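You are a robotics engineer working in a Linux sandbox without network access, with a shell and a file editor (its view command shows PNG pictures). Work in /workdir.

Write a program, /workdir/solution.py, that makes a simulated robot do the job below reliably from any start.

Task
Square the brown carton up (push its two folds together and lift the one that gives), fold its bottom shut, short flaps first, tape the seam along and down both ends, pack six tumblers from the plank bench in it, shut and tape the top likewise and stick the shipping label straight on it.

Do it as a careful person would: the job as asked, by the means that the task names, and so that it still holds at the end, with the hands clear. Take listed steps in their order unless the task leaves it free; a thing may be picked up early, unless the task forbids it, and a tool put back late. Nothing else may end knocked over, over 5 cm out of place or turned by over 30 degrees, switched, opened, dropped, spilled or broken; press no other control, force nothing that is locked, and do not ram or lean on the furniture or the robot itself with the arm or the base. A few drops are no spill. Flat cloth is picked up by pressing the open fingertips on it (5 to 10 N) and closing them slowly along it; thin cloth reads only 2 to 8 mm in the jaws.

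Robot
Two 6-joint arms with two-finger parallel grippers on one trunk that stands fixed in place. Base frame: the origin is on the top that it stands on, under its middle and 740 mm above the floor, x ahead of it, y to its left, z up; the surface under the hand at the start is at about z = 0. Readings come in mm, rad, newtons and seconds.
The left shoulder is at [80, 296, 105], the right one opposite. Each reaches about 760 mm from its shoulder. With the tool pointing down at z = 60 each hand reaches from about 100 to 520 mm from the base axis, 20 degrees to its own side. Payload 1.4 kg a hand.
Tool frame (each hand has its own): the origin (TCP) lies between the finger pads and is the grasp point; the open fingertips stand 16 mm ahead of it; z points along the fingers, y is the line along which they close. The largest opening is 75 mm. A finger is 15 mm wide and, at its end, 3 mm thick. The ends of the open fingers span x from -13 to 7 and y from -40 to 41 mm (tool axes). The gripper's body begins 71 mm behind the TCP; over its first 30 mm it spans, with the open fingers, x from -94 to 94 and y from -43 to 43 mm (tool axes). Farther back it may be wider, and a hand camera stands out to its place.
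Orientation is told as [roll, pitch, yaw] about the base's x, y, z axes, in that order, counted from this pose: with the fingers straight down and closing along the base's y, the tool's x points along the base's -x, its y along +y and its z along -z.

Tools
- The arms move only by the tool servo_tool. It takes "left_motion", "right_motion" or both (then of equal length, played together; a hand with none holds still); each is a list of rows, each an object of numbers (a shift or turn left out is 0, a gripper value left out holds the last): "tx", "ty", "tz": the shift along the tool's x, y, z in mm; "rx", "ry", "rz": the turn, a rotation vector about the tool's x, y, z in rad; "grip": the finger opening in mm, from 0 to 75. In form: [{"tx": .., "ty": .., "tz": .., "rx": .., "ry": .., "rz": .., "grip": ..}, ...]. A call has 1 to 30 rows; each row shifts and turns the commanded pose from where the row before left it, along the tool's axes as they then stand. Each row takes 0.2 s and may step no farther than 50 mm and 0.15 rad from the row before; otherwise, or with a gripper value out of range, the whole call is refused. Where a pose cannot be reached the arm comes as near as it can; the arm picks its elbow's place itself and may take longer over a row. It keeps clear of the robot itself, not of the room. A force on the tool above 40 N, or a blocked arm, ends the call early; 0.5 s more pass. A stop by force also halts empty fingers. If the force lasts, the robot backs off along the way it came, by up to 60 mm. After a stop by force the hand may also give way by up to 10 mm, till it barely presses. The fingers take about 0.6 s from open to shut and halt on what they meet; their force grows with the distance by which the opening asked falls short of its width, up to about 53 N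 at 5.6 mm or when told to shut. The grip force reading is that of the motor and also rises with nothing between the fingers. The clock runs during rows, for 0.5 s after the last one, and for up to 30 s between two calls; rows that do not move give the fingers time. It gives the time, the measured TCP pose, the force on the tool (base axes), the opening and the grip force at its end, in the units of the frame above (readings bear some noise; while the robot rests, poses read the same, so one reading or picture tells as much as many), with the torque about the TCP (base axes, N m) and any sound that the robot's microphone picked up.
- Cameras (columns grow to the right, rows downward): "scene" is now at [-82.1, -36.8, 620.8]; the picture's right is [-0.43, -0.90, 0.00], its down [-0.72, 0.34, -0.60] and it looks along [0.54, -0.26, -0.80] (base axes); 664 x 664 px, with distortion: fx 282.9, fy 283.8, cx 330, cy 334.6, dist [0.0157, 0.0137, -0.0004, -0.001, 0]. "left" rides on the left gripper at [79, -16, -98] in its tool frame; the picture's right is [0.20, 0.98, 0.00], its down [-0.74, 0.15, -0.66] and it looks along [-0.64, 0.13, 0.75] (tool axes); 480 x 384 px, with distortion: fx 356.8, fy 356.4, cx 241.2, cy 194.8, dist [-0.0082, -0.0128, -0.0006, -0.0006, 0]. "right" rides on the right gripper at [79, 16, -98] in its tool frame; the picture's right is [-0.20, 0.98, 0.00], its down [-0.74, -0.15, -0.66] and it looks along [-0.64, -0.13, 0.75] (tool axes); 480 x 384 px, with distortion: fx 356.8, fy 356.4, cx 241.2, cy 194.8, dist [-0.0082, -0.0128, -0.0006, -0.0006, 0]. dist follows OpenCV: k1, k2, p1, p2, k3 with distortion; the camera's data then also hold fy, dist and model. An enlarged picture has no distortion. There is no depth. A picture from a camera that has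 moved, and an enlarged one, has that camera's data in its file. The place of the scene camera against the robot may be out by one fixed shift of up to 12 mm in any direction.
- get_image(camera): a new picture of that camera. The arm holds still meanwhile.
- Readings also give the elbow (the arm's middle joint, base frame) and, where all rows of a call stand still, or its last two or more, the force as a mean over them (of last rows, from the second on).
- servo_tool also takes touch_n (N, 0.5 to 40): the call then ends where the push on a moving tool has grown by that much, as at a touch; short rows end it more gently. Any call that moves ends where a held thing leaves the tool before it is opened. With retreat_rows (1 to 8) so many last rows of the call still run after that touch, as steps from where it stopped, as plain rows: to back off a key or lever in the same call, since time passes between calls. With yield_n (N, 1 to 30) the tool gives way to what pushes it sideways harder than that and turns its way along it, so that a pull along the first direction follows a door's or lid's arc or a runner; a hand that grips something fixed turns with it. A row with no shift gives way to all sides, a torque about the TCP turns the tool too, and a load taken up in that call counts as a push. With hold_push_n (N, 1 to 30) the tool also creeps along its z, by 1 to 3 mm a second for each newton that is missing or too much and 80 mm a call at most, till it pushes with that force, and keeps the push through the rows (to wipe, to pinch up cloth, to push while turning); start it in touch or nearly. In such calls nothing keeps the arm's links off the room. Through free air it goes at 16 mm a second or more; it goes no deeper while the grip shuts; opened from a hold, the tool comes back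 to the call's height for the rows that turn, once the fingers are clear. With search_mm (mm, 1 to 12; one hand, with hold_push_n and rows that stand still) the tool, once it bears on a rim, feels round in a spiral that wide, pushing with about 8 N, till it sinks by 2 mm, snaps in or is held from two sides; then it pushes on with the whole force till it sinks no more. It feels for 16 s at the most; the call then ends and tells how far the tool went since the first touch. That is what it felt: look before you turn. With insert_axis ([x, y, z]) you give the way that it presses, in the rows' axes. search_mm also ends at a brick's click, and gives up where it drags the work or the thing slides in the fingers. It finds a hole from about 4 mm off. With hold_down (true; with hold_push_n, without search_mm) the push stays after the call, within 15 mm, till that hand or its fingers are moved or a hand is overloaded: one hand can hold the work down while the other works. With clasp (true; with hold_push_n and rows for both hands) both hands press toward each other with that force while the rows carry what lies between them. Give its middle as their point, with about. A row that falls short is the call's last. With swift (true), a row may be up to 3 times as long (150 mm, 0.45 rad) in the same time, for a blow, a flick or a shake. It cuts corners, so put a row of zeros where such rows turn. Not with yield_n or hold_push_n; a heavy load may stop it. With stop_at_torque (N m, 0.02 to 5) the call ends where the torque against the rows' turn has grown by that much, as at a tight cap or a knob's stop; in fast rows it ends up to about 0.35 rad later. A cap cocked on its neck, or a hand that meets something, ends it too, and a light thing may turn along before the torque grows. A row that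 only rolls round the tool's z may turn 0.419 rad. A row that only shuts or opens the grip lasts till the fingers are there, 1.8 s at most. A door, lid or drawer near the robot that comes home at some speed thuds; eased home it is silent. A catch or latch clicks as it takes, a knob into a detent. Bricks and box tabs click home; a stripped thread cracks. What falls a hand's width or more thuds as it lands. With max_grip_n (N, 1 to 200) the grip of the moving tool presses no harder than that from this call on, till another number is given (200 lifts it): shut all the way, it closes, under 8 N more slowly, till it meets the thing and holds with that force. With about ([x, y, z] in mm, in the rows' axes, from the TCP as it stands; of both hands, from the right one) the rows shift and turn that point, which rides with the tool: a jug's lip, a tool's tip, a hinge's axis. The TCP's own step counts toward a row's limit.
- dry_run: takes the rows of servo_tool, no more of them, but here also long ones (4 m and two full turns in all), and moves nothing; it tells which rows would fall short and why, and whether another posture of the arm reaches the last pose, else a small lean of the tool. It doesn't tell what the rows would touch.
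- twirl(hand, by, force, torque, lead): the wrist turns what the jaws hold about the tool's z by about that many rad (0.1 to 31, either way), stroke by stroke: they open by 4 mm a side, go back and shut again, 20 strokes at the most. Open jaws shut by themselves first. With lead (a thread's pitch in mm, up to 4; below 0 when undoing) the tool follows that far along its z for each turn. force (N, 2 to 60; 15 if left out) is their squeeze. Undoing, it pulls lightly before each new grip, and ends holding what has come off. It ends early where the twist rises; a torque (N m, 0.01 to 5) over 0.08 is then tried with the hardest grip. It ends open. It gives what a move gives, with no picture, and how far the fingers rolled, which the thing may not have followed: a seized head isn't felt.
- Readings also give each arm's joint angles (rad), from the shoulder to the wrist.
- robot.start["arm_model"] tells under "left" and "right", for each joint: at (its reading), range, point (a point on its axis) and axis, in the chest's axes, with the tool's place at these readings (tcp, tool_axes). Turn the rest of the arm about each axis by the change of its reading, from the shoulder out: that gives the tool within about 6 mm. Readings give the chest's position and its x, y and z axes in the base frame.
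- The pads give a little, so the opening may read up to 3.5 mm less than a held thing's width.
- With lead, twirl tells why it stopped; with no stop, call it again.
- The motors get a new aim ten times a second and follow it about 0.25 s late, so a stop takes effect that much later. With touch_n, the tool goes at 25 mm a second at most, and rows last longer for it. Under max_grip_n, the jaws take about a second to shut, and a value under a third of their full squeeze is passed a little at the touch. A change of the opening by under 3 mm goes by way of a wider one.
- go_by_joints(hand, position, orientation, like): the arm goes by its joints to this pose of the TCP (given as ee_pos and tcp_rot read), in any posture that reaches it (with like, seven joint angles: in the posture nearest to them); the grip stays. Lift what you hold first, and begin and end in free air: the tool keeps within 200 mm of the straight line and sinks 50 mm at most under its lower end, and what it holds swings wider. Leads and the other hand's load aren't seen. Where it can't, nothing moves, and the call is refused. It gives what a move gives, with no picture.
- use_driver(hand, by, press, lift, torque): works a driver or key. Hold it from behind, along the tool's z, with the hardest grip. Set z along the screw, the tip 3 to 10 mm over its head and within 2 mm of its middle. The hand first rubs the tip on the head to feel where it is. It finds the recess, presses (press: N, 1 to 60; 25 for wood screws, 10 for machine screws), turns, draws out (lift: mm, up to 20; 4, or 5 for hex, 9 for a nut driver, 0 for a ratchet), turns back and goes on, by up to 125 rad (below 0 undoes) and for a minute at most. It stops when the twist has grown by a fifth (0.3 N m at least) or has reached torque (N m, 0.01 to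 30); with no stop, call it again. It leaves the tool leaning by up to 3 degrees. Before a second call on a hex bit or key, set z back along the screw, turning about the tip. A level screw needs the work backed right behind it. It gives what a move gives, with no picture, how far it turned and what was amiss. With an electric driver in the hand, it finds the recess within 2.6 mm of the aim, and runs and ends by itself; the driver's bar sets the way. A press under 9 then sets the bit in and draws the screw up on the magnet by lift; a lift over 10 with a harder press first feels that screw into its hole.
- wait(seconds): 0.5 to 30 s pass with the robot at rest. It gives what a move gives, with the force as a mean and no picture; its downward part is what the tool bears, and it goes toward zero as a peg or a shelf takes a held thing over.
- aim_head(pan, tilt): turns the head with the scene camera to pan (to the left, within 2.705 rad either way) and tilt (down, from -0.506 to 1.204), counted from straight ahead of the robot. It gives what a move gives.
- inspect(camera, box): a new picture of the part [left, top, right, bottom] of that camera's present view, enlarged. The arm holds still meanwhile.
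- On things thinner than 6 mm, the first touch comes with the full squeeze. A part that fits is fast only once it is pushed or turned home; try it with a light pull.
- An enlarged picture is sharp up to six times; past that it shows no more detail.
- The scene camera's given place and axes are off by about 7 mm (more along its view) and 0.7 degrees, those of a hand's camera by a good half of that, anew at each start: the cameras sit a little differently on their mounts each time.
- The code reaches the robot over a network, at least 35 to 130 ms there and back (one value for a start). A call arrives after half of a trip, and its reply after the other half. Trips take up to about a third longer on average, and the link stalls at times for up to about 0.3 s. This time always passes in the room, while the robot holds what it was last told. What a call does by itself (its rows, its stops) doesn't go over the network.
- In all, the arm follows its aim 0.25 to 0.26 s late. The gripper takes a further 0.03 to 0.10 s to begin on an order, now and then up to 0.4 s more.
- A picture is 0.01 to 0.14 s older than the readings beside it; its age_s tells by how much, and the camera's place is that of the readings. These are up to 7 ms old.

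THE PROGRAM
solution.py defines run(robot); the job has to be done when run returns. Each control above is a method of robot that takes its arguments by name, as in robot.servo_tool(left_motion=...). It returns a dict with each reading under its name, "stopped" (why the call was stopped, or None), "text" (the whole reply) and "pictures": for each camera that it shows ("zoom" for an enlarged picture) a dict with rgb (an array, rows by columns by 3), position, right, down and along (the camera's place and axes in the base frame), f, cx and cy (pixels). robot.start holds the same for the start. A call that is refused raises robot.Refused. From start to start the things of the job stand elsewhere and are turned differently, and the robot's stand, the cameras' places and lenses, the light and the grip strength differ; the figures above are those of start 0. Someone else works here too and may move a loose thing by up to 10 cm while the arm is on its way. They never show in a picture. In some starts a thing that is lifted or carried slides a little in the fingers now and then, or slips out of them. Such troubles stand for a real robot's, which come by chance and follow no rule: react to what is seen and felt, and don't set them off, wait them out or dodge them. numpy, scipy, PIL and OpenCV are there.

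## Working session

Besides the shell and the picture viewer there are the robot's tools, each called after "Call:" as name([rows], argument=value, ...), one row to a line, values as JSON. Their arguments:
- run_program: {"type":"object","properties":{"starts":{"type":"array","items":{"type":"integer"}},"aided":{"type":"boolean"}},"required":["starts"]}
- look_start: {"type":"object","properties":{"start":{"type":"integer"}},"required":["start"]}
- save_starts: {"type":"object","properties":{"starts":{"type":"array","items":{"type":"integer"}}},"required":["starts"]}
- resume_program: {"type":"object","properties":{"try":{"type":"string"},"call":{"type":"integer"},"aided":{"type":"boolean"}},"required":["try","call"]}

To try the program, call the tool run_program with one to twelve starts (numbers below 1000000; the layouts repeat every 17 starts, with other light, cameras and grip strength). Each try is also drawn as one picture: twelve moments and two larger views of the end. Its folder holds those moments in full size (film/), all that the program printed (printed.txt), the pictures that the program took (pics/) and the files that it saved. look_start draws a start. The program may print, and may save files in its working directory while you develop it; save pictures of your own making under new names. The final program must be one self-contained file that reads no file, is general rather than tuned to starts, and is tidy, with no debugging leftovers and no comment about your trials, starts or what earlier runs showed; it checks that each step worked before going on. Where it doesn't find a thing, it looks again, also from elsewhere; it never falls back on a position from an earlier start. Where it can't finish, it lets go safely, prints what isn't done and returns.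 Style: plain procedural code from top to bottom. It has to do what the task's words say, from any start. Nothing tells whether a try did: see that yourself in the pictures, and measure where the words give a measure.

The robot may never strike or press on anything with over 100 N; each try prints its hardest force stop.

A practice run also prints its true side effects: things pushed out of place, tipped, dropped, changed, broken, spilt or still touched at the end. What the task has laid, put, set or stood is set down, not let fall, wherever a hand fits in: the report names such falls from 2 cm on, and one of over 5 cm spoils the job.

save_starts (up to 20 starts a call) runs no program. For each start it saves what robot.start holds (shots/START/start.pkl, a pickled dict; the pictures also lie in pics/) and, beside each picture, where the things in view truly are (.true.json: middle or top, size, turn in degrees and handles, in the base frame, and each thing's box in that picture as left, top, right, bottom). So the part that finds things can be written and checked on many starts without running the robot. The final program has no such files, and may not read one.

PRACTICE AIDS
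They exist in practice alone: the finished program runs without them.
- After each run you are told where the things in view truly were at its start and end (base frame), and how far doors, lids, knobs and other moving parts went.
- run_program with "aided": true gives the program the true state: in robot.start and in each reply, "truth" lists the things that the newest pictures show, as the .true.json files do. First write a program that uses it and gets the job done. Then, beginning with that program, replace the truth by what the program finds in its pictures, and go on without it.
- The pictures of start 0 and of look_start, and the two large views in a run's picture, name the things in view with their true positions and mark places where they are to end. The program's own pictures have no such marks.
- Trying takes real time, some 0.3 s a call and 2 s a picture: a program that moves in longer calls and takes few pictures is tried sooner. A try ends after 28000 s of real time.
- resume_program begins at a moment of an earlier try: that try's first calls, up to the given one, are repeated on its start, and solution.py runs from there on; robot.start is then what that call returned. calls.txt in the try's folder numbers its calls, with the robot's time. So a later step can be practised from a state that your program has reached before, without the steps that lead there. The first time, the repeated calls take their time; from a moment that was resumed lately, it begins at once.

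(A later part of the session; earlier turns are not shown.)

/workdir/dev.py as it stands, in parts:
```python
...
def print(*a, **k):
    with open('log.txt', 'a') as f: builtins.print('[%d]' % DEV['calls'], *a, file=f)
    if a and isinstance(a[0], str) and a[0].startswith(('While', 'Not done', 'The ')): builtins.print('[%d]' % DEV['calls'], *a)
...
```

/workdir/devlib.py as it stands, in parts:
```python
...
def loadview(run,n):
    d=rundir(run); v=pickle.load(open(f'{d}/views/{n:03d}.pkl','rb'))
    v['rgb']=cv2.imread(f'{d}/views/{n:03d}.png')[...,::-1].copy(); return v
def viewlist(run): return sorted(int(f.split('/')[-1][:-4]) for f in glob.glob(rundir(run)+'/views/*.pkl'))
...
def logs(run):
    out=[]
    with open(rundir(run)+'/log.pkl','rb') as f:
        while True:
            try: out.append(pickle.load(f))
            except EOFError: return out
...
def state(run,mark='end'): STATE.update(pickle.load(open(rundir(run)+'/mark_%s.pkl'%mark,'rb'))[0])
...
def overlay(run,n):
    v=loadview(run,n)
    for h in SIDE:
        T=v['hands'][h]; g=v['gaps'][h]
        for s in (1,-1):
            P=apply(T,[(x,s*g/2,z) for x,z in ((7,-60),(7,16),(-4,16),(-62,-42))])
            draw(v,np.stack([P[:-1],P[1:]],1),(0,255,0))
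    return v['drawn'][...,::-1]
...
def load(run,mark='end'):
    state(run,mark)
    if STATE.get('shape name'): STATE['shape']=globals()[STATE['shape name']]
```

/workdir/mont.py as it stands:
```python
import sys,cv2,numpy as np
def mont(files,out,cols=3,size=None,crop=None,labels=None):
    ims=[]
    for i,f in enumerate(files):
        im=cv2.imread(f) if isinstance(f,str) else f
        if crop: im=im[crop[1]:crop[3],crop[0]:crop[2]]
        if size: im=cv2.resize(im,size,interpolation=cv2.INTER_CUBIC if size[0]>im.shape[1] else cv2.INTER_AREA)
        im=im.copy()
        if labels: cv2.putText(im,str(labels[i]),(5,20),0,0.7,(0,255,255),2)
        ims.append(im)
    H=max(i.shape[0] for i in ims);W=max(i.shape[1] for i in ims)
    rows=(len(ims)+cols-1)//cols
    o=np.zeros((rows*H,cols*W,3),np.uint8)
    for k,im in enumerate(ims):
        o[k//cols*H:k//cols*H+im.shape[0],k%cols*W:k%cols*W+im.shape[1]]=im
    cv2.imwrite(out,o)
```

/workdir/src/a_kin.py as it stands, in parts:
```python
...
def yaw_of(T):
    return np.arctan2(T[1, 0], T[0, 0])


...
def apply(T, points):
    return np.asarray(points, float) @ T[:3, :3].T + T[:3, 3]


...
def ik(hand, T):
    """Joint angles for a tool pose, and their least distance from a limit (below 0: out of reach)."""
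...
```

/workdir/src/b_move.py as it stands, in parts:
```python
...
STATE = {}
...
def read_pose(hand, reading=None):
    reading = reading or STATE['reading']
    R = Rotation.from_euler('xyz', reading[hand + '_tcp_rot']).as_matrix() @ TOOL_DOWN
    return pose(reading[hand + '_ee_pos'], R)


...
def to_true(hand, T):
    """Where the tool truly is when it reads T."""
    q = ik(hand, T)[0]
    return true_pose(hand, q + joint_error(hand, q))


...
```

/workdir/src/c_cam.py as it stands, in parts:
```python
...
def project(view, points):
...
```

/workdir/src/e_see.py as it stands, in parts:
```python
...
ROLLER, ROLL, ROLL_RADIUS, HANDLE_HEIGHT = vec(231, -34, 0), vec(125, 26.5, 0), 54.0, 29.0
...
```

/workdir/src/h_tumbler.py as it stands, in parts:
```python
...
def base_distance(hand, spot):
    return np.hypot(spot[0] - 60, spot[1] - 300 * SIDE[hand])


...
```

```bash
cd /workdir; cat src/c_cam.py src/e_see.py
```

```text
# ---------------------------------------------------------------- cameras

def camera_from(picture):
    """A picture with its camera's pose as told by the robot."""
    return {'rgb': picture['rgb'], 'dist': np.array(picture.get('dist', np.zeros(5)), float),
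            'K': np.array([[picture['f'], 0, picture['cx']], [0, picture.get('fy', picture['f']), picture['cy']], [0, 0, 1]]),
            'T': pose(picture['position'], Rotation.from_matrix(
                np.column_stack([picture['right'], picture['down'], picture['along']])).as_matrix())}


def look(name, box=None):
    """A new picture (enlarged if a box is given) with the calibrated pose of its camera."""
    if box is None:
        reading = STATE['robot'].get_image(camera=name)
    else:
        reading = STATE['robot'].inspect(camera=name, box=[float(b) for b in box])
    view = camera_from(reading['pictures'][name if box is None else 'zoom']) | {'name': name}
    if name == 'scene':
        view['T'] = view['T'] @ STATE['scene_fix']
    else:
        view['in_tool'] = inverse(read_pose(name)) @ view['T'] @ STATE['mount'][name]
        view['T'] = where(name) @ view['in_tool']
    STATE['truth'] = reading.get('truth')  # DEV
    DEV_VIEW(name, view)  # DEV
    return view


def project(view, points):
    c = apply(inverse(view['T']), points)
    x, y = c[..., 0] / np.maximum(c[..., 2], 1e-3), c[..., 1] / np.maximum(c[..., 2], 1e-3)
    k1, k2, p1, p2, k3 = view['dist']
    if view['dist'].any():
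        x, y = np.clip(x, -3, 3), np.clip(y, -3, 3)
        r2 = np.minimum(x * x + y * y, 3.5)
        g = 1 + r2 * (k1 + r2 * (k2 + r2 * k3))
        x, y = x * g + 2 * p1 * x * y + p2 * (r2 + 2 * x * x), y * g + p1 * (r2 + 2 * y * y) + 2 * p2 * x * y
    K = view['K']
    return np.stack([K[0, 0] * x + K[0, 2], K[1, 1] * y + K[1, 2]], -1)


def camera_rays(view, pixels):
    flat = cv2.undistortPoints(np.asarray(pixels, float).reshape(-1, 1, 2), view['K'], view['dist']).reshape(-1, 2)
    return np.column_stack([flat, np.ones(len(flat))])


def hit_level(T, rays, z=0.0):
    d = rays @ T[:3, :3].T
    return T[:3, 3] + d * ((z - T[2, 3]) / np.minimum(d[:, 2], -1e-6))[:, None]


def on_level(view, pixels, z=0.0):
    return hit_level(view['T'], camera_rays(view, pixels), z)


def sample(view, points, image=None):
    """The picture's values at points in space, and whether they lie in it."""
    image = view['rgb'] if image is None else image
    uv = project(view, points).astype(np.float32)
    inside = (uv >= 0).all(-1) & (uv[..., 0] <= image.shape[1] - 1) & (uv[..., 1] <= image.shape[0] - 1)
    return cv2.remap(image, uv[..., 0], uv[..., 1], cv2.INTER_LINEAR, borderMode=cv2.BORDER_REPLICATE), inside


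def level_grid(x0, x1, y0, y1, cell, z=0.0):
    """Points of a level plane, laid out as seen from above with x up and y to the left."""
    xs, ys = np.meshgrid(np.arange(x1, x0, -cell), np.arange(y1, y0, -cell), indexing='ij')
    return np.stack([xs, ys, np.full(xs.shape, float(z))], -1)


def look_at(points, margin=12, least=110):
    """An enlarged scene picture that holds these points."""
    whole = STATE['overview']
    uv = project(whole, points).reshape(-1, 2)
    size = whole['rgb'].shape[0]
    side = min(size, max(least, np.ptp(uv, axis=0).max() + 2 * margin))
    corner = np.clip((uv.min(0) + uv.max(0) - side) / 2, 0, size - side)
    return look('scene', [*corner, *(corner + side)])


def bench_features(view, grid):
    """Features of the bench's grain: their places on the bench and their descriptors."""
    image, inside = sample(view, grid)
    grey = np.log(cv2.cvtColor(image, cv2.COLOR_RGB2GRAY).astype(np.float32) + 10)
    grey = cv2.GaussianBlur(grey, (0, 0), 1.2) - cv2.GaussianBlur(grey, (0, 0), 15)
    soft = cv2.GaussianBlur(image, (0, 0), 3).astype(np.float32)
    brown = soft[..., 0] > 1.3 * soft[..., 2] + 5
    mask = cv2.erode((inside & brown).astype(np.uint8), np.ones((13, 13), np.uint8))
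    keys, descriptors = cv2.SIFT_create(contrastThreshold=0.02).detectAndCompute(
        np.clip(128 + 500 * grey, 0, 255).astype(np.uint8), mask)
    if descriptors is None:
        return np.zeros((0, 3)), np.zeros((0, 128), np.float32)
    at = np.array([k.pt for k in keys])
    return grid[0, 0] + at[:, 1:] * (grid[1, 0] - grid[0, 0]) + at[:, :1] * (grid[0, 1] - grid[0, 0]), descriptors


def match_features(a, b, within):
    """Pairs of bench points from two feature sets that agree on one plane."""
    if min(len(a[0]), len(b[0])) < 10:
        return None
    near = np.zeros((len(a[0]), len(b[0])), np.uint8)
    for i, place in enumerate(a[0]):
        near[i] = np.abs(b[0][:, :2] - place[:2]).max(1) < within
    pairs = np.array([(m[0].queryIdx, m[0].trainIdx) for m in cv2.BFMatcher().knnMatch(a[1], b[1], 2, near)
                      if m and m[0].distance < (0.75 * m[1].distance if len(m) == 2 else 260)])
    if len(pairs) < 20:
        return None
    pa, pb = a[0][pairs[:, 0]], b[0][pairs[:, 1]]
    good = cv2.findHomography(pa[:, :2], pb[:, :2], cv2.RANSAC, 2.0)[1].ravel() > 0
    return (pa[good], pb[good]) if good.sum() >= 20 else None


# ---------------------------------------------------------------- finding things

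GLASS_RADIUS, GLASS_HEIGHT = 24.5, 58.0
LABEL_HEIGHT, FLAT_TOP = 75.0, 11.0


def tones(view):
    """Lightness, warmth (1 on the bench, near 0 on what is grey) and redness beyond the bench's, for each pixel."""
    if 'tones' not in view:
        r, g, b = np.log(cv2.GaussianBlur(view['rgb'].astype(np.float32), (0, 0), 0.7) + 10).transpose(2, 0, 1)
        warmth, redness = STATE['bench hue'][view['name']]
        view['tones'] = np.dstack([(r + g + b) / 3, 1 + (r - b - warmth) / 0.58, r - g - redness]).astype(np.float32)
    return view['tones']


def bench_hue(views):
    """The bench's own tint in one camera."""
    grid = level_grid(60, 400, -250, 250, 8)
    r, g, b = np.log(np.vstack([values[inside] for values, inside in (sample(view, grid) for view in views)]) + 10.0).T
    wood = r - b > np.quantile(r - b, 0.3)
    return float(np.median((r - b)[wood])), float(np.median((r - g)[wood]))


def seen_from_above(view, area, cell, z):
    """A grid on a level plane over the area (x0, x1, y0, y1), the picture's three tones on it, and what it shows of it."""
    grid = level_grid(*area, cell, z)
    values, inside = sample(view, grid, tones(view))
    return grid, *np.ascontiguousarray(values.transpose(2, 0, 1)), inside


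def patch(x0, x1, y0, y1, cell=2.0):
    return level_grid(x0, x1, y0, y1, cell).reshape(-1, 3)


def disc(inner, outer, centre=(0, 0, 0)):
    points = patch(-outer, outer, -outer, outer, 1.0)
    radii = np.linalg.norm(points, axis=1)
    return points[(radii >= inner) & (radii <= outer)] + centre


def mean_under(image, points, cell, yaw=0.0):
    """For each place of a top view, the image's mean under these points when they are turned by yaw and laid there."""
    at = np.rint(-(points @ rz(yaw).T)[:, :2] / cell).astype(int)
    half = np.abs(at).max()
    kernel = np.zeros((2 * half + 1, 2 * half + 1), np.float32)
    np.add.at(kernel, (at[:, 0] + half, at[:, 1] + half), 1 / len(points))
    return cv2.filter2D(image.astype(np.float32), -1, kernel, borderType=cv2.BORDER_CONSTANT)


def peaks(score, count, apart_cells):
    score, found = score.copy(), []
    for _ in range(count):
        row, column = np.unravel_index(score.argmax(), score.shape)
        found.append((row, column))
        cv2.circle(score, (int(column), int(row)), int(apart_cells), -9, -1)
    return found


def match_shape(grid, parts, step, count):
    """The likeliest poses of a flat shape, with their scores. Its parts are pairs of a top view and points on it."""
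    cell, yaws = grid[0, 0, 0] - grid[1, 0, 0], np.radians(np.arange(-180, 180, step))
    scores = np.array([sum(mean_under(image, points, cell, yaw) for image, points in parts) for yaw in yaws])
    best, turn = scores.max(0), yaws[scores.argmax(0)]
    return [(best[at], pose(grid[at], rz(turn[at]))) for at in peaks(best, count, 40 / cell)]


def corners(frame, *spans):
    return apply(frame, list(itertools.product(*spans)))


def tumblers_in(view, area, rim=GLASS_HEIGHT, hidden=3):
    """Gold rims round a grey inside: how clear each is, and its place. So many twelfths of a rim may be hidden."""
    x0, x1, y0, y1 = area
    grid, light, warmth, _, inside = seen_from_above(view, (x0 - 30, x1 + 30, y0 - 30, y1 + 30), 1.0, rim)
    gold = np.where(inside, np.minimum(warmth, 1.3) + 0.5 * light, 0)
    ring, within = disc(22, 24), disc(15, 19)
    contrast = np.sort([mean_under(gold, ring[ring @ rz(a)[:, 0] > 22], 1) - mean_under(gold, within[
        within @ rz(a)[:, 0] > 0.96 * np.linalg.norm(within, axis=1)], 1) for a in np.arange(12) * np.pi / 6], axis=0)
    score = np.minimum(contrast[hidden:hidden + 4], 1).mean(0) * (mean_under((warmth < 0.85) & inside, disc(0, 18), 1) > 0.5)
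    found = []
    for at in peaks(score, 6, 35):
        if score[at] > 0.36:
            near = np.maximum(score - 0.8 * score[at], 0) * (np.linalg.norm(grid - grid[at], axis=2) < 5)
            found.append((score[at], np.tensordot(near, grid[..., :2], 2) / near.sum()))
    return found


# ---------------------------------------------------------------- fitting edges

def pieces_of(lines, length=20.0):
    """Straight lines cut into short pieces: an array of their end points."""
    pieces = []
    for a, b in np.asarray(lines, float):
        cuts = np.linspace(a, b, 1 + max(1, round(np.linalg.norm(b - a) / length)))
        pieces += zip(cuts, cuts[1:])
    return np.array(pieces)


def loop(points):
    return list(zip(points, np.roll(points, -1, 0)))


def rectangle(x0, x1, y0, y1, z):
    return np.array([(x0, y0, z), (x1, y0, z), (x1, y1, z), (x0, y1, z)], float)


def card_colour(view):
    """Where the picture shows card, tape or wood, well away from the robot and whatever else is grey."""
    if 'card' not in view:
        light, warmth, _ = tones(view).transpose(2, 0, 1)
        grey = cv2.morphologyEx((warmth < 0.55).astype(np.uint8), cv2.MORPH_OPEN, np.ones((7, 7), np.uint8))
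        view['card'] = 1 - cv2.dilate(grey, np.ones((9, 9), np.uint8))
    return view['card']


def edge_profiles(view, pieces, reach, blur, on_card):
    """For each piece, how much of an edge runs beside it at each half millimetre to either side (0 to 1), where the
    picture can tell, and the step in pixels across it."""
    ends = project(view, pieces)
    along = ends[:, 1] - ends[:, 0]
    scale = 0.5 * view['K'][0, 0] / np.linalg.norm(pieces.mean(1) - view['T'][:3, 3], axis=1)
    across = along[:, ::-1] * [1, -1] * (scale / (np.linalg.norm(along, axis=1) + 1e-6))[:, None]
    offsets = np.arange(-2 * reach, 2 * reach + 1)
    uv = (ends[:, None, None, 0] + np.linspace(0.1, 0.9, 7)[:, None, None] * along[:, None, None]
          + offsets[:, None] * across[:, None, None]).astype(np.float32).reshape(-1, len(offsets), 2)
    usable = card_colour(view) if on_card else np.ones(view['rgb'].shape[:2], np.uint8)
    usable = cv2.remap(usable, uv, None, cv2.INTER_NEAREST).reshape(len(pieces), 7, -1).min(1)
    values = cv2.remap(tones(view), uv, None, cv2.INTER_LINEAR, borderMode=cv2.BORDER_REPLICATE)
    slope = gaussian_filter1d(values.reshape(len(pieces), 7, -1, 3), 2 * blur, axis=2, order=1) * 5 * blur
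    strength = np.linalg.norm(np.median(slope, 1) * [1, 0.5, 0], axis=2)
    return usable * strength ** 2 / (strength ** 2 + 0.07 ** 2), usable, across


def edge_matches(view, pieces_at, frame, span, turn, blur, on_card, count=1):
    """The best few poses, apart from each other, within that span and turn of the frame."""
    shifts = np.linspace(-span, span, 2 * max(7, round(span / 1.6)) + 1)
    tries = np.stack(np.meshgrid(shifts, shifts, np.linspace(-1, 1, 9) * min(0.04, span / 150)), -1).reshape(-1, 3)
    width, found = int(1.5 * span + 12), []
    for yaw in np.arange(-round(turn / 0.08), round(turn / 0.08) + 1) * 0.08:
        start = frame @ pose(R=rz(yaw))
        pieces = pieces_at(start)
        profiles, _, across = edge_profiles(view, pieces, width, blur, on_card)
        middle = pieces.mean(1)
        moves = [X, Y, np.cross(Z, middle - start[:3, 3]) / 100]
        gains = np.array([((project(view, middle + d) - project(view, middle)) * across).sum(1) for d in moves])
        places = 2 * width + (tries * [1, 1, 100]) @ (gains / (across ** 2).sum(1))
        low = np.clip(places.astype(int), 0, 4 * width - 1)
        share, index = np.clip(places - low, 0, 1), np.arange(len(pieces))
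        scores = (profiles[index, low] * (1 - share) + profiles[index, low + 1] * share).mean(1)
        found.append(np.column_stack([scores, tries + (0, 0, yaw)]))
    found, poses = np.vstack(found), []
    while len(found) and len(poses) < count:
        _, dx, dy, twist = found[found[:, 0].argmax()]
        poses.append(shifted(frame @ pose(R=rz(twist)), (dx, dy, 0)))
        found = found[np.hypot(found[:, 1] - dx, found[:, 2] - dy) > 10]
    return poses


def fit_edges(view, pieces_at, frame, reach=25, turn=0.16, on_card=True):
    """Slides and turns a thing on the bench till its edges lie on the picture's. pieces_at gives the edges in sight for
    a pose. Gives the pose and the share of them that the picture bears out."""
    fits = []
    for T in edge_matches(view, pieces_at, frame, reach, turn, 1.6, on_card, 1 + reach // 10):
        for span, blur in ((5, 1.0), (2.5, 0.7)):
            T = edge_matches(view, pieces_at, T, span, 0, blur, on_card)[0]
        fits.append((T, edge_support(view, pieces_at(T), on_card)))
    return max(fits, key=lambda fit: fit[1])


def edge_support(view, pieces, on_card=True):
    """The share of these edges, as far as the picture can tell, that it shows within 2 mm."""
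    profiles, usable, _ = edge_profiles(view, pieces, 6, 0.8, on_card)
    return profiles[:, 8:17].max(1).sum() / max(usable[:, 8:17].max(1).sum(), 0.35 * len(pieces))


# ---------------------------------------------------------------- the things on the bench

WHOLE_BENCH = (-120, 900, -1000, 600)
FLAT_EDGES = pieces_of([((x, s * 48, FLAT_TOP), (x, s * 112, FLAT_TOP)) for s in (1, -1) for x in (-169, -33, -27.5, 167)]
                       + [((x, -44, 9), (x, 44, 9)) for x in (-172, 171)]
                       + [((a, s * y, FLAT_TOP), (b, s * y, FLAT_TOP)) for s in (1, -1)
                          for a, b, y in ((-166, -35, 112.5), (-25, 165, 116))])
ROLLER, ROLL, ROLL_RADIUS, HANDLE_HEIGHT = vec(231, -34, 0), vec(125, 26.5, 0), 54.0, 29.0
LEAFLET_UP = vec(0.5, 0, 0.866)


def flat_carton_guesses(view):
    """The flat carton shows as a smooth brown sheet with two dark slots. Its x runs from the short panel to the long."""
    grid, light, warmth, _, inside = seen_from_above(view, WHOLE_BENCH, 3.0, FLAT_TOP)
    brown = inside & (np.abs(warmth - 1) < 0.3)
    slots = np.minimum(cv2.morphologyEx(light, cv2.MORPH_BLACKHAT, np.ones((5, 5), np.uint8)), 0.35) / 0.35
    rough = np.abs(cv2.GaussianBlur(light, (0, 0), 1.2) - cv2.GaussianBlur(light, (0, 0), 4))
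    smooth = np.where(brown, 1 - np.minimum(rough / 0.03, 1), 0)
    return match_shape(grid * [1, 1, 0], [
        (cv2.dilate(slots * inside, np.ones((2, 2))), np.vstack([patch(-31, -29, 50, 110), patch(-31, -29, -110, -50)])),
        (2 * smooth, np.vstack([patch(-160, -45, -105, 105, 4), patch(-15, 160, -105, 105, 4)]))], 4, 3)


def label_guesses(view):
    """The label shows white on the dark feeder. Its x runs into the feeder."""
    grid, light, warmth, _, inside = seen_from_above(view, WHOLE_BENCH, 4.0, LABEL_HEIGHT)
    level = np.median(light[inside & (np.abs(warmth - 1) < 0.15)])
    white, dark = (inside & (warmth < 0.6) & (s * (light - level) > 0.15) for s in (1, -1))
    around = np.vstack([patch(58, 86, -54, 54), patch(-20, 58, 44, 56), patch(-20, 58, -56, -44)])
    return match_shape(grid, [(white, patch(-46, 46, -34, 34)), (dark, around)], 8, 2)


def red_parts(view):
    """Where the picture is red, or pink from the gloss on what is red."""
    _, warmth, redness = tones(view).transpose(2, 0, 1)
    return redness > 0.26 + 0.2 * np.maximum(warmth - 1, 0)


def gun_guesses(view):
    """The gun shows by its red handle and hub."""
    grid, _, _, redness, inside = seen_from_above(view, WHOLE_BENCH, 4.0, HANDLE_HEIGHT)
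    red = inside & (redness > 0.55)
    hub = sample(view, grid + 25 * Z, tones(view))[0][..., 2] > 0.55
    return match_shape(grid, [(red, patch(-60, 50, -12, 12)), (hub & inside, disc(0, 36, ROLL))], 6, 2)


def label_rim(view, frame):
    """The outline, a point for each half millimetre, of the white patch that lies in the frame's plane near its origin."""
    grid = level_grid(-85, 85, -75, 75, 0.5)
    values, inside = sample(view, apply(frame, grid), tones(view))
    light, grey = values[..., 0], inside & (values[..., 1] < 0.65)
    middle = grey & (np.abs(grid[..., :2]) < 30).all(-1)
    if middle.sum() < 4000:
        return np.zeros((0, 3))
    white = (grey & (light > np.quantile(light[middle], 0.8) - 0.35)).astype(np.uint8)
    white = cv2.morphologyEx(cv2.morphologyEx(white, cv2.MORPH_CLOSE, np.ones((23, 23))), cv2.MORPH_OPEN, np.ones((25, 25)))
    shapes = cv2.findContours(white, cv2.RETR_EXTERNAL, cv2.CHAIN_APPROX_NONE)[0]
    columns, rows = max(shapes, key=cv2.contourArea, default=np.zeros((0, 1, 2), int))[:, 0].T
    return grid[rows, columns]


def label_shows(view, label):
    """Whether a good piece of an end and of a side of the label show where they should, the rest being hidden or not."""
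    over = np.abs(label_rim(view, label)[:, :2]) - (50, 38)
    near = over[np.abs(over.max(1)) < 4]
    return np.bincount(near.argmax(1), minlength=2).min() > 50 and np.mean(over.max(1) > 7) < 0.15


def fit_label(view, frame):
    """The white rectangle that lies in the frame's plane, near its origin: its pose and its size."""
    rim = label_rim(view, frame)
    if not len(rim):
        return frame, np.zeros(2)

    def misfit(x):
        return (np.abs((rim - (*x[:2], 0)) @ rz(x[2] / 50))[:, :2] - x[3:]).max(1)

    x = min((least_squares(misfit, np.r_[rim.mean(0)[:2], turn, 50, 38], loss='cauchy', f_scale=0.7) for turn in (-15, 0, 15)),
            key=lambda result: result.cost).x
    return frame @ pose((*x[:2], 0), rz(x[2] / 50)), 2 * x[3:]


def ring_of(radius, centre, count=24):
    return np.array([centre + radius * rz(a)[:, 0] for a in np.arange(count) * 2 * np.pi / count])


def fit_outline(view, mask, outline, spread):
    """Finds the numbers for which outline(numbers), points in space, runs along the mask's border; spread is their
    usual size. Gives them and the share of the points that fit."""
    mask = mask.astype(np.uint8)
    depth = cv2.distanceTransform(mask, cv2.DIST_L2, 5) - cv2.distanceTransform(1 - mask, cv2.DIST_L2, 5)

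    def misfit(x):
        points = outline(x * spread)
        uv = project(view, points)
        values = map_coordinates(depth, uv.T[::-1], order=1, mode='nearest')
        values = values * np.linalg.norm(points - view['T'][:3, 3], axis=1) / view['K'][0, 0]
        return np.r_[np.where(((uv > 0) & (uv < mask.shape[::-1])).all(1), values, 2.5), x]

    x = np.zeros(len(spread))
    for scale in (10, 3, 1):
        x = least_squares(misfit, x, loss='cauchy', f_scale=scale, diff_step=None, max_nfev=30).x
    return x * spread, np.mean(np.abs(misfit(x)[:-len(x)]) < 2)


def gun_outline(view, gun):
    """The rim of the red hub and the handle's sides and end, as the camera sees them."""
    sight = apply(inverse(gun), view['T'][:3, 3])
    normal = unit(np.cross(X, sight))
    side = np.sign(normal) * [0, 5, 10] + 6 * normal
    return apply(gun, np.vstack([ring_of(38, ROLL + 25 * np.sign(sight[2]) * Z)]
                                + [u * X + s * side for u in range(-52, 45, 8) for s in (1, -1)]
                                + [(-64, w, 13 * np.sign(sight[0] + 64)) for w in (-5, 0, 5)]))


def fit_gun(view, gun):
    """The pose of the gun where it lies, counted from the middle of its handle, and how well it fits."""
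    def moved(x):
        return gun @ pose(ROLL + (*x[:2], 0), rz(x[2])) @ pose(-ROLL)

    x, share = fit_outline(view, red_parts(view), lambda x: gun_outline(view, moved(x)), vec(30, 30, 0.3))
    return moved(x), share


def find_leaflet(view):
    """The leaflet shows as a leaning white board with three rows of three drawings. Gives a score and the pose of its
    lower edge, x to its back."""
    light = cv2.GaussianBlur(tones(view)[..., 0], (0, 0), 1.0)
    cells = np.array(list(itertools.product((50, 137, 225), (-139, -4, 132))))
    around = np.array([(0, 0), (15, 0), (-15, 0), (0, 15), (0, -15), (0, 58), (0, -58), (-30, 50), (30, -50)])
    points = (cells[:, None] + around).reshape(-1, 2) @ np.array([LEAFLET_UP, Y])
    best = (-1, pose((650, -150, 0), rz(0.25)))
    for span, step, yaws in ((500, 12, np.arange(-1.2, 1.2, 0.1)), (24, 3, np.arange(-0.16, 0.17, 0.02))):
        start = best[1]
        places = start[:3, 3] + level_grid(-span, span, -span, span, step).reshape(-1, 1, 3)
        for yaw in yaw_of(start) + yaws:
            values, inside = (a.reshape(-1, 9, 9) for a in sample(view, places + points @ rz(yaw).T, light))
            scores = (np.clip(values[..., 5:].min(2) - values[..., :5].mean(2), -0.3, 0.4) * inside.all(2)).mean(1)
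            best = max(best, (scores.max(), pose(places[scores.argmax(), 0], rz(yaw))), key=lambda option: option[0])
    face = pieces_of(loop([v * LEAFLET_UP + u * Y for v, u in ((2, 210), (2, -210), (306, -210), (306, 210))]), 40)
    return best[0], fit_edges(view, lambda T: apply(T, face), best[1], 12, 0, False)[0]


def find_wall(view):
    """The foot of the wall behind the bench: the line with wood before it and none beyond. Its x points into the wall."""
    wood = (np.abs(tones(view)[..., 1] - 1) < 0.2).astype(np.float32)
    best = (-1, None)
    for yaw in np.radians(np.arange(-20, 75, 1.5)):
        grid = level_grid(300, 1000, -250, 450, 5)
        values, inside = sample(view, grid @ rz(yaw).T, wood)
        share = (values * inside).sum(1) / (inside.sum(1) + 10)
        step = np.convolve(share, np.r_[np.ones(4), -np.ones(4)] / 4, 'valid')
        best = max(best, (step.max(), pose(rz(yaw) @ X * grid[step.argmax() + 4, 0, 0], rz(yaw))), key=lambda option: option[0])
    return best


def free_wood(view):
    """For each place on the bench, how far it is to the bench's edge or to anything that isn't wood or card."""
    grid, _, warmth, _, inside = seen_from_above(view, WHOLE_BENCH, 5.0, 0)
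    wood = cv2.medianBlur((inside & (np.abs(warmth - 1) < 0.3)).astype(np.uint8), 3)
    return grid, 5 * cv2.distanceTransform(wood, cv2.DIST_L2, 5)


def tape_shares(view, points):
    """1 where the picture shows the orange of the tape at these points, else 0."""
    values, inside = sample(view, points, tones(view))
    return (inside & (values[..., 1] > 1.5)).astype(float)
```

```bash
cd /workdir; cat devlib.py; cat dry.py; ls runs | tail -20; ./o 084_start10 100 190 | cut -c1-220
```

```text
import glob,pickle,sys
exec(''.join(open(f).read() for f in sorted(glob.glob('/workdir/src/*.py'))))
np.set_printoptions(precision=2,suppress=True,linewidth=220)
from mont import mont
def rundir(r): return sorted(glob.glob(f'/workdir/runs/{r}*'))[-1]
def loadview(run,n):
    d=rundir(run); v=pickle.load(open(f'{d}/views/{n:03d}.pkl','rb'))
    v['rgb']=cv2.imread(f'{d}/views/{n:03d}.png')[...,::-1].copy(); return v
def viewlist(run): return sorted(int(f.split('/')[-1][:-4]) for f in glob.glob(rundir(run)+'/views/*.pkl'))
def down(yaw=0, tilt=0, az=None):
    az = yaw if az is None else az
    return rz(az) @ ry(-tilt) @ rz(yaw - az) @ TOOL_DOWN
def logs(run):
    out=[]
    with open(rundir(run)+'/log.pkl','rb') as f:
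        while True:
            try: out.append(pickle.load(f))
            except EOFError: return out
rad=np.radians
def blank(): STATE.update(sag=np.zeros(6), load={h:(0,None) for h in SIDE}, offset={h:np.zeros(6) for h in SIDE}, shift={h:np.zeros(3) for h in SIDE},held={h:np.zeros((0,3)) for h in SIDE},solids={})
def dense(hand,g):
    P=hand_points(hand,g); ex=[]
    for s in (1,-1):
        prof=[(16,2,-4),(0,4.5,-19),(-15,7,-35),(-28,12,-48),(-42,18,-62),(-50,22,-77),(-58,27,-92),(-70,27,-92)]
        ex+=[(x,s*min(g/2+th,56),z) for z,th,x0 in prof for x in np.linspace(x0,7,6)]
        ex+=[(x,s*43,z) for z in (-75,-95) for x in np.linspace(-92,5,6)]
    return np.vstack([P,ex])
def forces(run,mark='end',lo=0,hi=9999,point=TIP):
    st,_=pickle.load(open(rundir(run)+'/mark_%s.pkl'%mark,'rb')); STATE.update(st)
    for n,cmd,r in logs(run):
        if not lo<=n<=hi: continue
        out=[]
        for h in SIDE:
            qc=ik(h,cmd[h])[0]; q=ik(h,read_pose(h,r))[0]; tau=(qc-q)*STIFFNESS
            J=jacobian(h,q,point)[:3]*1e-3; w=1/np.array([1,1,1,.15,.15,.15])
            F=np.linalg.lstsq(J.T*w[:,None],tau*w,rcond=None)[0]
            out.append('%s tip %s F %s'%(h[0],apply(to_true(h,read_pose(h,r)),point).round(),F.round(1)))
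        print(n,' | '.join(out))
import json
def layout(n):
    out={}
    for f in glob.glob(f'/workdir/shots/{n}/pics/*.true.json'):
        d=json.load(open(f)); d=d if isinstance(d,list) else d.get('things',d)
        for t in d:
            p=t.get('centre') or t.get('top') or t.get('middle')
            out[(t['name'],tuple(p))]=t
    return list(out.values())
def named(L,name): return [t for t in L if t['name']==name]
SURVEY=[0,1,2,3,4,6,7,9,10,12,14,16]
def sv(n,call): return loadview('059_start%d'%n if n!=1 else '059_start1/../059_start1',call)
def rundir(r):
    return '/workdir/runs/'+r if os.path.isdir('/workdir/runs/'+r) else sorted(glob.glob(f'/workdir/runs/{r}*'))[-1]
import os
def state(run,mark='end'): STATE.update(pickle.load(open(rundir(run)+'/mark_%s.pkl'%mark,'rb'))[0])
def all_truth(run):
    out={}
    for c in viewlist(run):
        v=pickle.load(open(f'{rundir(run)}/views/{c:03d}.pkl','rb'))
        for t in v['truth'] or []: out[(t['name'],tuple(t.get('centre') or t.get('top') or t.get('middle')))]=t
    return list(out.values())
DEV_SCORES=[]
def survey(n):
    r='059_start%d'%n; state(r); V={c:loadview(r,c) for c in viewlist(r) if c>50 or c<9}
    for c,v in V.items():
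        if c<9: v['T']=v['T']@STATE['scene_fix']
    STATE['bench hue']={'scene':bench_hue([V[51]])}
    return V,all_truth(r)
def err(T,t,dyaw=0,local=(0,0,0)):
    C=pose((*t['centre'][:2],0),rz(rad(t['yaw']+dyaw)))@pose(local); E=inverse(C)@T
    return np.round([E[0,3],E[1,3],np.degrees(yaw_of(E))],1)
def draw(view,pieces,col=(255,0,0)):
    im=view.setdefault('drawn',view['rgb'].copy())
    for a,b in project(view,pieces): cv2.line(im,tuple(np.int32(a*8)),tuple(np.int32(b*8)),col,1,cv2.LINE_AA,3)
    return im[...,::-1]
def overlay(run,n):
    v=loadview(run,n)
    for h in SIDE:
        T=v['hands'][h]; g=v['gaps'][h]
        for s in (1,-1):
            P=apply(T,[(x,s*g/2,z) for x,z in ((7,-60),(7,16),(-4,16),(-62,-42))])
            draw(v,np.stack([P[:-1],P[1:]],1),(0,255,0))
    return v['drawn'][...,::-1]
def why(hand,T,opening=0,ignore=()):
    o=hand_points(hand,opening); clouds,thick=postures(hand,T,o)
    d={'reach':100*reach_margin(hand,T)+15,'body':body_room(hand,clouds),'bench':bench_room(clouds[0],o)}
    for n,b in STATE['solids'].items():
        if n not in ignore: d[n]=(solid_distance(clouds[0],b)-thick).min()
    return [(k,round(float(v))) for k,v in sorted(d.items(),key=lambda kv:kv[1])[:3]]
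def load(run,mark='end'):
    state(run,mark)
    if STATE.get('shape name'): STATE['shape']=globals()[STATE['shape name']]
# kinematic dry run of the whole job with faked perception:  python3 dry.py LAYOUT [last step]
import os,sys,pickle,inspect,time,builtins,numpy as np
n=int(sys.argv[1]); os.makedirs('/tmp/dry%d'%n,exist_ok=True); os.chdir('/tmp/dry%d'%n)
import glob
src=''.join(open(f).read() for f in sorted(glob.glob('/workdir/src/*.py'))).replace('\ndef run(robot)','\ndef final_run(robot)')+open('/workdir/dev.py').read()
g={}; exec(compile(src,'solution.py','exec'),g); globals().update({k:v for k,v in g.items() if not k.startswith('__') and k!='print'})
S=STATE; L=pickle.load(open('/workdir/layouts.pkl','rb'))[n]
QUIET=('   roll','   lift','   fold','   drag','   levels','   shoved','   packed','take','MARK','   carton')
def say(*a,**k):
    if not (a and isinstance(a[0],str) and a[0].startswith(QUIET)): builtins.print(*[round(float(x),1) if isinstance(x,(float,np.floating)) else x for x in a])
g['print']=say
WORST={}
class Fake:
    class Refused(Exception): pass
    start=pickle.load(open('/workdir/shots/2/start.pkl','rb'))
    def servo_tool(s,left_motion=None,right_motion=None,**kw):
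        r=dict(S['reading']); names=[]; f=sys._getframe()
        while f: names.append(f.f_code.co_name); f=f.f_back
        who=next(x for x in names[1:] if x not in ('g','play','move','steer','set_grip','go','roll','lift','bear_down','<genexpr>','<listcomp>','swing','dab','let_go'))
        for h,m in (('left',left_motion),('right',right_motion)):
            if not m: continue
            T=S['command'][h]; U=aim(h); r[h+'_ee_pos']=list(U[:3,3]); r[h+'_tcp_rot']=list(Rotation.from_matrix(U[:3,:3]@TOOL_DOWN).as_euler('xyz'))
            for row in m[::-1]:
                if np.linalg.norm([row['tx'],row['ty'],row['tz']])>50 or np.linalg.norm([row['rx'],row['ry'],row['rz']])>0.15: print('   ROW TOO LONG',who,h,row)
                out=hand_points(h,row.get('grip',r[h+'_finger_gap'])); clouds,thick=postures(h,T,out)
                vals={'reach':100*reach_margin(h,T)+8,'body':body_room(h,clouds)+5}
                load=apply(T,S['held'][h]); pts=np.vstack([clouds[0],load]); ar=np.r_[thick,np.zeros(len(load))]
                for name,box in S['solids'].items():
                    if name=='carton' and who!='travel': continue
                    if who in ('take_tumbler','put_tumbler') and name.startswith('tumbler') and np.linalg.norm((S['tumblers'][name]-T[:3,3])[:2])<30: continue
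                    if who in ('take_gun','put_gun_down') and name in GUN_PARTS or 'drag_gun' in names and name in GUN_PARTS or who=='lay_label' and name in ('label',) or 'slide_feeder' in names and name=='feeder': continue
                    vals[name]=(solid_distance(pts,box)-ar).min()
                for k,v in vals.items():
                    if v<8: WORST[(who,h,k)]=min(WORST.get((who,h,k),99),round(v))
                T=T@inverse(pose([row['tx'],row['ty'],row['tz']],turn_matrix([row['rx'],row['ry'],row['rz']])))
            if 'grip' in m[-1]:
                r[h+'_finger_gap']=m[-1]['grip']
                if m[-1]['grip']==0 and 'set_grip' in names: r[h+'_finger_gap']={'take_gun':22,'take_tumbler':47}.get(names[names.index('set_grip')+1],0)
            k=len(m)
        r['clock']+=0.2*k+0.7; r['stopped']=None; r['text']=''; r['heard']='snap' if 'tape_seam' in names and '<genexpr>' in names else 'rip'
        return r
    def __getattr__(s,n): return lambda **kw: S['reading']
def nothing(*a,**k): return None
for name in ('look','look_at','snap','confirm_carton','confirm_label','true_up_gun','carton_view','mark','DEV_CARTON'): g[name]=nothing
def parked(): park('left','right')
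for name in ('see_tumblers','see_gun','see_label'): g[name]=parked
def fake_survey():
    swing(left=PARKED,right=PARKED)
    S['solids']['wall']=solid(L['wall'],(0,200),(-2000,2000),(-100,1500)); S['solids']['leaflet']=solid(L['leaflet']@pose(R=ry(np.pi/6)),(0,170),(-210,210),(0,306))
    S['wood']=pickle.load(open('/workdir/woods.pkl','rb'))[n]
    note_label(L['label']); note_carton(L['flat'],FLAT); note_gun(L['gun'])
    for k,t in enumerate(L['tumblers']): note_tumbler('tumbler %d'%k,t)
    S['homes']={'label':S['label'],'gun':S['gun']}; S['carton view']=None
def see_carton(*e):
    if e: note_carton(*e[0])
    return S['shape']
g.update(see_carton=see_carton,confirm_gun=lambda:S['gun'],feel_down=lambda *a:0,tape_shows=lambda:True,fit_carton=lambda v,s,f,*a:(f,1),
    fit_label=lambda v,f:(f,vec(100,76)),see_flaps=lambda *k:[0,0] if S['shape'] is UPRIGHT else [80,80],
    tumblers_in=lambda v,a,**k:[(1,vec(a[0]+15,a[2]+15))])
_sq=square_carton
def fake_square():
    keep=g['pushing']; g['pushing']=lambda h,T,*a:T; _sq(); g['pushing']=keep
g['square_carton']=fake_square
_ts=tape_seam
g['tape_seam']=lambda *a:_ts(*a) or True
begin(Fake()); fake_survey()
for step,words in STEPS[2:]:
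    t=time.time(); c=S['reading']['clock']; WORST.clear()
    try: step()
    except Trouble as e:
        import traceback; print('TROUBLE',step.__name__,e,[f.name for f in traceback.extract_tb(sys.exc_info()[2])][1:]); print(WORST); break
    print('==',step.__name__,'cpu %d sim %d'%(time.time()-t,S['reading']['clock']-c),' '.join('%s.%s.%s=%d'%(a,b[0],k,v) for (a,b,k),v in WORST.items()))
    if step.__name__ in sys.argv[2:]: break
077_start0
078_start0
079_start0
080_start0
081_start0
081_start2
081_start4
081_start9
082_start0
082_start1
082_start4
082_start9
083_start1
083_start10
083_start3
083_start9
084_start10
084_start12
084_start6
084_start7
/workdir/runs/084_start10
[100] take left [273 144] [0.6 0.2]
[107] relocate left 0 [460 200]
[109] take left [192 17] [1.1 0.2]
[113] STOP ['stopped in row 5 (left hand): the held thing left the tool; the commanded pose is now the measured one']
[113] While making room: a move ended early: stopped in row 5 (left hand): the held thing left the tool; the commanded pose is now the measured one
[113] ['make_room', 'clear_tumblers', '<genexpr>', 'relocate', 'put_tumbler', 'travel', 'play']
[113] MARK trouble2 clock 170.6 real 248 cpu 44
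[115] C=([148,-142,2.0],-82,0) Fb=0 Ft=0 I=([109,-148,74.0],-82) Kt=0 L=2 Lb=0 Lt=0
[183] While making room: tumblers not found
[183] ['look_again', 'see_tumblers', 'search']
[183] MARK trouble3 clock 212.5 real 380 cpu 66
[185] C=([148,-142,2.0],-82,0) I=([109,-148,74.0],-82)
[185] MARK end clock 212.5 real 382 cpu 66
```

```bash
cd /workdir; cat > t.py <<'E'
from devlib import *
for n,cmd,r in logs('084_start10'):
    if 100<=n<=114: print(n, round(r['clock'],1), np.round(r['left_ee_pos']), r['left_finger_gap'], r['left_grip_force'], np.round(r['left_force']), r.get('heard'), r['stopped'])
n,cmd,r=[x for x in logs('084_start10') if x[0]==113][0]
print(r['text'])
print(viewlist('084_start10')[-80:])
E
python3 t.py; ls runs/084_start10; cat runs/084_start10/printed.txt | tail -30 | cut -c1-400
```

```text
101 150.4 [276. 136.  55.] 68.7 0.1 [ 0. -0.  2.] None None
102 152.5 [276. 137.  53.] 47.5 14.9 [-0. -1.  1.] None None
103 153.9 [275. 137. 114.] 47.5 14.6 [-1.  1. -3.] None None
104 156.8 [362. 217. 117.] 47.5 15.1 [-0.  1.  1.] None None
105 158.5 [361. 218.  52.] 47.5 14.2 [ 1. -1. -0.] None None
106 159.5 [360. 218.  51.] 68.6 0.0 [ 0. -1.  1.] None None
107 160.9 [360. 219. 115.] 68.6 0.0 [ 0. -1. -2.] None None
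108 163.6 [191.   8. 119.] 68.6 0.0 [ 0. -1.  1.] None None
110 165.4 [191.   4.  55.] 68.6 0.0 [ 0. -1.  1.] None None
111 167.7 [191.   5.  52.] 47.2 14.6 [ 0.  0. -0.] None None
112 169.1 [192.   7. 112.] 47.9 0.3 [ 0.  1. -2.] None None
113 170.6 [278.  24. 147.] 34.1 0.0 [ 3. -5.  3.] None stopped in row 5 (left hand): the held thing left the tool; the commanded pose is now the measured one
clock: 170.6
left_ee_pos: [278.0, 24.3, 147.0]
left_tcp_rot: [0.021, -0.182, -0.923]
left_force: [3.4, -5.1, 2.8]
left_torque: [0.1, -0.02, -0.08]
left_finger_gap: 34.1
left_grip_force: 0.0
left_joint angles: [0.911, 0.314, 0.0, 1.358, 1.288, 1.59, -0.012]
left_elbow: [122.2, 219.7, 356.1]
right_ee_pos: [282.9, -267.9, 482.8]
right_tcp_rot: [-0.079, -1.421, 0.223]
right_force: [-0.1, -1.7, -2.2]
right_torque: [-0.02, 0.05, 0.06]
right_finger_gap: 74.9
right_grip_force: 0.1
right_joint angles: [0.148, -0.525, 0.0, 1.201, 1.045, 1.576, -0.01]
right_elbow: [-48.9, -317.2, 334.4]
left joints allow a turn about the tool's z of: [2.094, -2.094]
chest position: [-0.0, -0.0, 105.2]
chest axes: [[1.0, 0.0, 0.0], [0.0, 1.0, 0.0], [0.0, 0.0, 1.0]]
head pan, tilt: [-0.25, 1.002]
stopped in row 5 (left hand): the held thing left the tool; the commanded pose is now the measured one
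[59, 60, 61, 62, 63, 65, 74, 75, 76, 77, 82, 83, 84, 85, 86, 87, 88, 89, 91, 100, 109, 114, 115, 124, 125, 126, 127, 128, 129, 130, 131, 132, 133, 134, 135, 136, 137, 138, 140, 141, 142, 143, 144, 145, 146, 147, 148, 149, 150, 151, 152, 154, 155, 156, 157, 158, 159, 160, 161, 162, 163, 164, 165, 166, 169, 170, 171, 172, 173, 174, 175, 176, 177, 178, 179, 180, 181, 183, 184, 185]
calls.txt
film
film.png
log.pkl
log.txt
mark_calibrate.pkl
mark_end.pkl
mark_survey.pkl
mark_trouble1.pkl
mark_trouble2.pkl
mark_trouble3.pkl
pics
printed.txt
solution.py
views
[75] While making room: a tumbler is not where it was
[113] While making room: a move ended early: stopped in row 5 (left hand): the held thing left the tool; the commanded pose is now the measured one
[183] While making room: tumblers not found
halted
calls 185 clock 212 real 382
```

```bash
cd /workdir; grep -n -E "gun|drag" runs/084_start6/log.txt | cut -c1-170 | head -70; grep -n -E "gun|drag|STOP" runs/084_start12/log.txt | cut -c1-200 | tail -12; python3 - <<'E'
from devlib import *
for n,cmd,r in logs('084_start12'):
    if 211<=n<=214: print(n, np.round(r['right_ee_pos']), np.round(r['right_force']), r['right_joint angles'], ik('right',cmd['right'])[0], r['stopped'])
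L=pickle.load(open('layouts.pkl','rb'))
for n,l in L.items():
    g=l['gun']; print(n, g[:2,3].round(), round(np.degrees(yaw_of(g))), 'handle',round(base_distance('right',g[:3,3])), 'roll', round(base_distance('right',apply(g,ROLL))), 'az', round(np.degrees(np.arctan2(*(apply(g,ROLL)[:2]-(60,-300))[::-1]))))
E
```

```text
5:[60] gun [ 562.98 -604.53] 40.45594183569598 0.8113207547169812
27:[128] drag 423 69 margin 18
29:[132]    drag -7.0 [-4.  3. -7.]
30:[133]    drag -7.0 [-0.  2. -7.]
31:[134]    drag -7.0 [ 4.  2. -6.]
32:[135]    drag -6.0 [ 8. -3. -6.]
33:[136]    drag -6.0 [ 6. -5. -6.]
37:[139] drag 30 6 margin 18
39:[143]    drag -5.0 [ 2.  6. -6.]
93:[216] gun [ 562.96 -604.37] 40.51164219865354 0.8113207547169812
94:[216] gun goal [ 382.96 -544.37] 40.51164219865354
95:[216] drag gun 1 18
96:[219]    drag -10.0 [ -7.   0. -10.]
97:[220]    drag -10.0 [-8.  1. -8.]
98:[221]    drag -8.0 [-13.   2.  -7.]
99:[225] gun [ 384.98 -546.01] 39.7612550988014 0.8490566037735849
100:[227] confirm gun 1.0 [4.6 1.9 0. ] 0.7
106:[240] gun along, sideways -4.1 -5.6 0.48
231:[506] gun [ 388.7  -543.87] 39.58921181662713 0.8490566037735849
232:[508] confirm gun 1.0 [4.3 1.8 0. ] 0.2
238:[521] gun along, sideways -3.9 -13.5 0.48
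267:[563] gun [ 391.71 -540.01] 40.09563733625124 0.9811320754716981
268:[563] gun from home 183.0199348571471 0.3603044994450127
269:[563] drag gun 1 18
270:[566]    drag -4.0 [10. -4. -5.]
271:[567]    drag -5.0 [ 7. -1. -6.]
272:[568]    drag -6.0 [ 4. -1. -7.]
273:[572] gun [ 528.08 -564.98] 19.951906636381047 0.9056603773584906
274:[574] gun [ 528.7  -564.23] 19.495646913868697 0.8113207547169812
275:[574] gun from home 52.917371649238866 20.960294921827302
276:[574] drag gun 1 18
277:[577]    drag -10.0 [  5.  -8. -11.]
278:[581] gun [ 536.54 -570.33] 17.981256191373987 0.8113207547169812
279:[583] gun [ 536.43 -569.87] 17.969235402236816 0.8113207547169812
280:[583] gun from home 43.666458587910064 22.48670643345915
281:[583] drag gun 1 18
282:[586]    drag -10.0 [-10.   3. -13.]
283:[590] gun [ 536.04 -570.42] 19.119773812133634 0.8113207547169812
284:[592] gun [ 536.59 -570.95] 19.200149424031704 0.8113207547169812
285:[592] gun from home 42.7157058916239 21.25579241166429
286:[592] drag gun 1 18
287:[595]    drag -10.0 [-12.   3. -13.]
288:[599] gun [ 536.29 -571.53] 19.989272135819878 0.8113207547169812
289:[599] While putting the tape gun back: the tape gun is not back in its place
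290:[599]  ['return_gun']
295:[608] gun [ 536.17 -571.31] 19.912489057979872 0.8113207547169812
296:[608] gun from home 42.696410854989985 20.543452777716123
297:[608] drag gun 1 18
298:[611]    drag -10.0 [-11.   3. -13.]
299:[615] gun [ 536.51 -572.65] 21.508065474905525 0.8490566037735849
300:[617] gun [ 536.51 -572.65] 21.475039806582195 0.8490566037735849
301:[617] gun from home 41.44251456959334 18.980902029113775
302:[617] drag gun 1 18
303:[620]    drag -10.0 [-11.  -3. -12.]
304:[624] gun [ 537.26 -577.17] 22.377533546471017 0.7924528301886793
305:[626] gun [ 537.13 -576.52] 22.176923993892167 0.8301886792452831
306:[626] gun from home 38.11959211488522 18.27901784180381
307:[626] drag gun 1 18
308:[629]    drag -10.0 [-12.   8. -13.]
309:[633] gun [ 537.95 -577.23] 23.248693553380807 0.8490566037735849
310:[635] gun [ 538.08 -577.24] 23.21624599663379 0.8301886792452831
311:[635] gun from home 36.94956333511155 17.239695839062197
312:[635] drag gun 1 18
313:[638]    drag -9.0 [-12.   4. -12.]
314:[642] gun [ 539.27 -579.58] 24.549865574566947 0.7924528301886793
315:[642] While putting the tape gun back: the tape gun is not back in its place
316:[642]  ['return_gun']
25:[121]    drag -7.0 [-2. -8. -5.]
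26:[122]    drag -5.0 [-3. -7. -4.]
30:[125] drag 12 21 margin 18
32:[129]    drag -4.0 [ 8.  9. -5.]
33:[130]    drag -5.0 [ 9.  9. -5.]
37:[133] drag 17 6 margin 18
39:[137]    drag -4.0 [-7. -6. -4.]
91:[210] gun [ 615.85 -788.72] 33.71651418119239 0.6037735849056604
92:[210] gun goal [ 345.85 -578.72] 33.71651418119239
93:[210] drag gun 1 18
94:[213]    STOP ['stopped in row 10 (right hand): the force on the tool passed its limit at 40 N (the readings are from after the stop); the commanded pose is now the m']
96:[213]  ['tape_bottom', 'tape_shut', 'take_gun', 'draw_gun_near', 'drag_gun', 'drag', 'move', 'play']
211 [ 662. -680.  148.] [-12.   9.  -3.] [-0.574, 1.056, 0.0, 0.621, 0.229, 1.52, -0.019] [-0.57  1.08  0.59  0.23  1.52 -0.02] None
212 [ 660. -679.   78.] [ 6. -4.  4.] [-0.574, 1.164, 0.0, 0.586, 0.281, 1.524, -0.024] [-0.57  1.21  0.58  0.36  1.52 -0.02] None
213 [ 629. -654.   29.] [ 1. -1.  0.] [-0.567, 1.114, 0.0, 0.731, 0.398, 1.518, -0.023] [-0.55  1.11  0.66  0.89  1.54 -0.02] stopped in row 10 (right hand): the force on the tool passed its limit at 40 N (the readings are from after the stop); the commanded pose is now the measured one
0 [ 588. -711.] 44 handle 669 roll 672 az -27
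1 [ 171. -446.] 6 handle 184 roll 256 az -25
2 [  87. -527.] 15 handle 228 roll 221 az -50
3 [ 490. -679.] 45 handle 574 roll 568 az -29
4 [ 556. -752.] 45 handle 672 roll 663 az -31
6 [ 563. -605.] 40 handle 588 roll 616 az -19
7 [ 628. -822.] 46 handle 771 roll 759 az -33
9 [ 105. -445.] 1 handle 152 roll 206 az -34
10 [ 128. -504.] -8 handle 215 roll 276 az -45
12 [ 616. -787.] 33 handle 739 roll 759 az -32
14 [ 563. -750.] 45 handle 675 roll 666 az -31
16 [ 553. -746.] 44 handle 665 roll 658 az -31
```

```bash
cd /workdir; python3 - <<'E'
from devlib import *
r='084_start12'
load(r,'trouble1') if False else None
import glob; print(glob.glob('runs/084_start12/mark*'), [c for c in viewlist(r) if 205<c<222])
state(r,'end')
for n,cmd,rd in logs(r):
    if 211<=n<=214: print(n, apply(to_true('right',read_pose('right',rd)),(6,0,16)).round(), apply(to_true('right',cmd['right']),(6,0,16)).round(), to_true('right',read_pose('right',rd))[:3,2])
print(apply(STATE['gun'],ROLL), STATE['offset'], STATE['shift'])
for c in (210,214,215):
    try:
        v=loadview(r,c); print(c,[ (t['name'],t.get('centre'),t.get('yaw')) for t in v['truth'] if 'gun' in t['name']])
    except Exception as e: print(c,e)
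a=overlay(r,210); v=loadview(r,214); b=overlay(r,214)
uv=project(v,apply(STATE['gun'],ROLL)).astype(int); 
b=cv2.resize(b[max(0,uv[1]-70):uv[1]+70,max(0,uv[0]-70):uv[0]+70],(500,500),interpolation=cv2.INTER_CUBIC)
cv2.imwrite('v/a.png',np.hstack([cv2.resize(a,(500,500)),b]))
E
```

```text
['runs/084_start12/mark_fold_bottom_short_flaps.pkl', 'runs/084_start12/mark_end.pkl', 'runs/084_start12/mark_stand_bottom_up.pkl', 'runs/084_start12/mark_square_up.pkl', 'runs/084_start12/mark_trouble2.pkl', 'runs/084_start12/mark_fold_bottom_long_flaps.pkl', 'runs/084_start12/mark_calibrate.pkl', 'runs/084_start12/mark_survey.pkl', 'runs/084_start12/mark_trouble1.pkl', 'runs/084_start12/mark_make_room.pkl'] [208, 209, 210, 214, 215, 221]
211 [ 679. -682.  112.] [ 682. -683.  106.] [ 0.81 -0.45 -0.38]
212 [ 674. -679.   41.] [ 661. -670.   -4.] [ 0.76 -0.42 -0.49]
213 [ 639. -651.   -8.] [ 561. -593.  -30.] [ 0.66 -0.35 -0.66]
[ 705.11 -697.29   29.  ] {'left': array([ 0.  , -0.02,  0.01, -0.02, -0.01,  0.05]), 'right': array([-0.  , -0.02,  0.  ,  0.04, -0.01, -0.02])} {'left': array([-2.03,  1.71, -1.66]), 'right': array([11.09,  1.89, -7.44])}
210 []
214 [('red tape gun', [688.0, -733.0, 29.0], 32.0)]
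215 [('red tape gun', [688.0, -733.0, 29.0], 32.0)]
```

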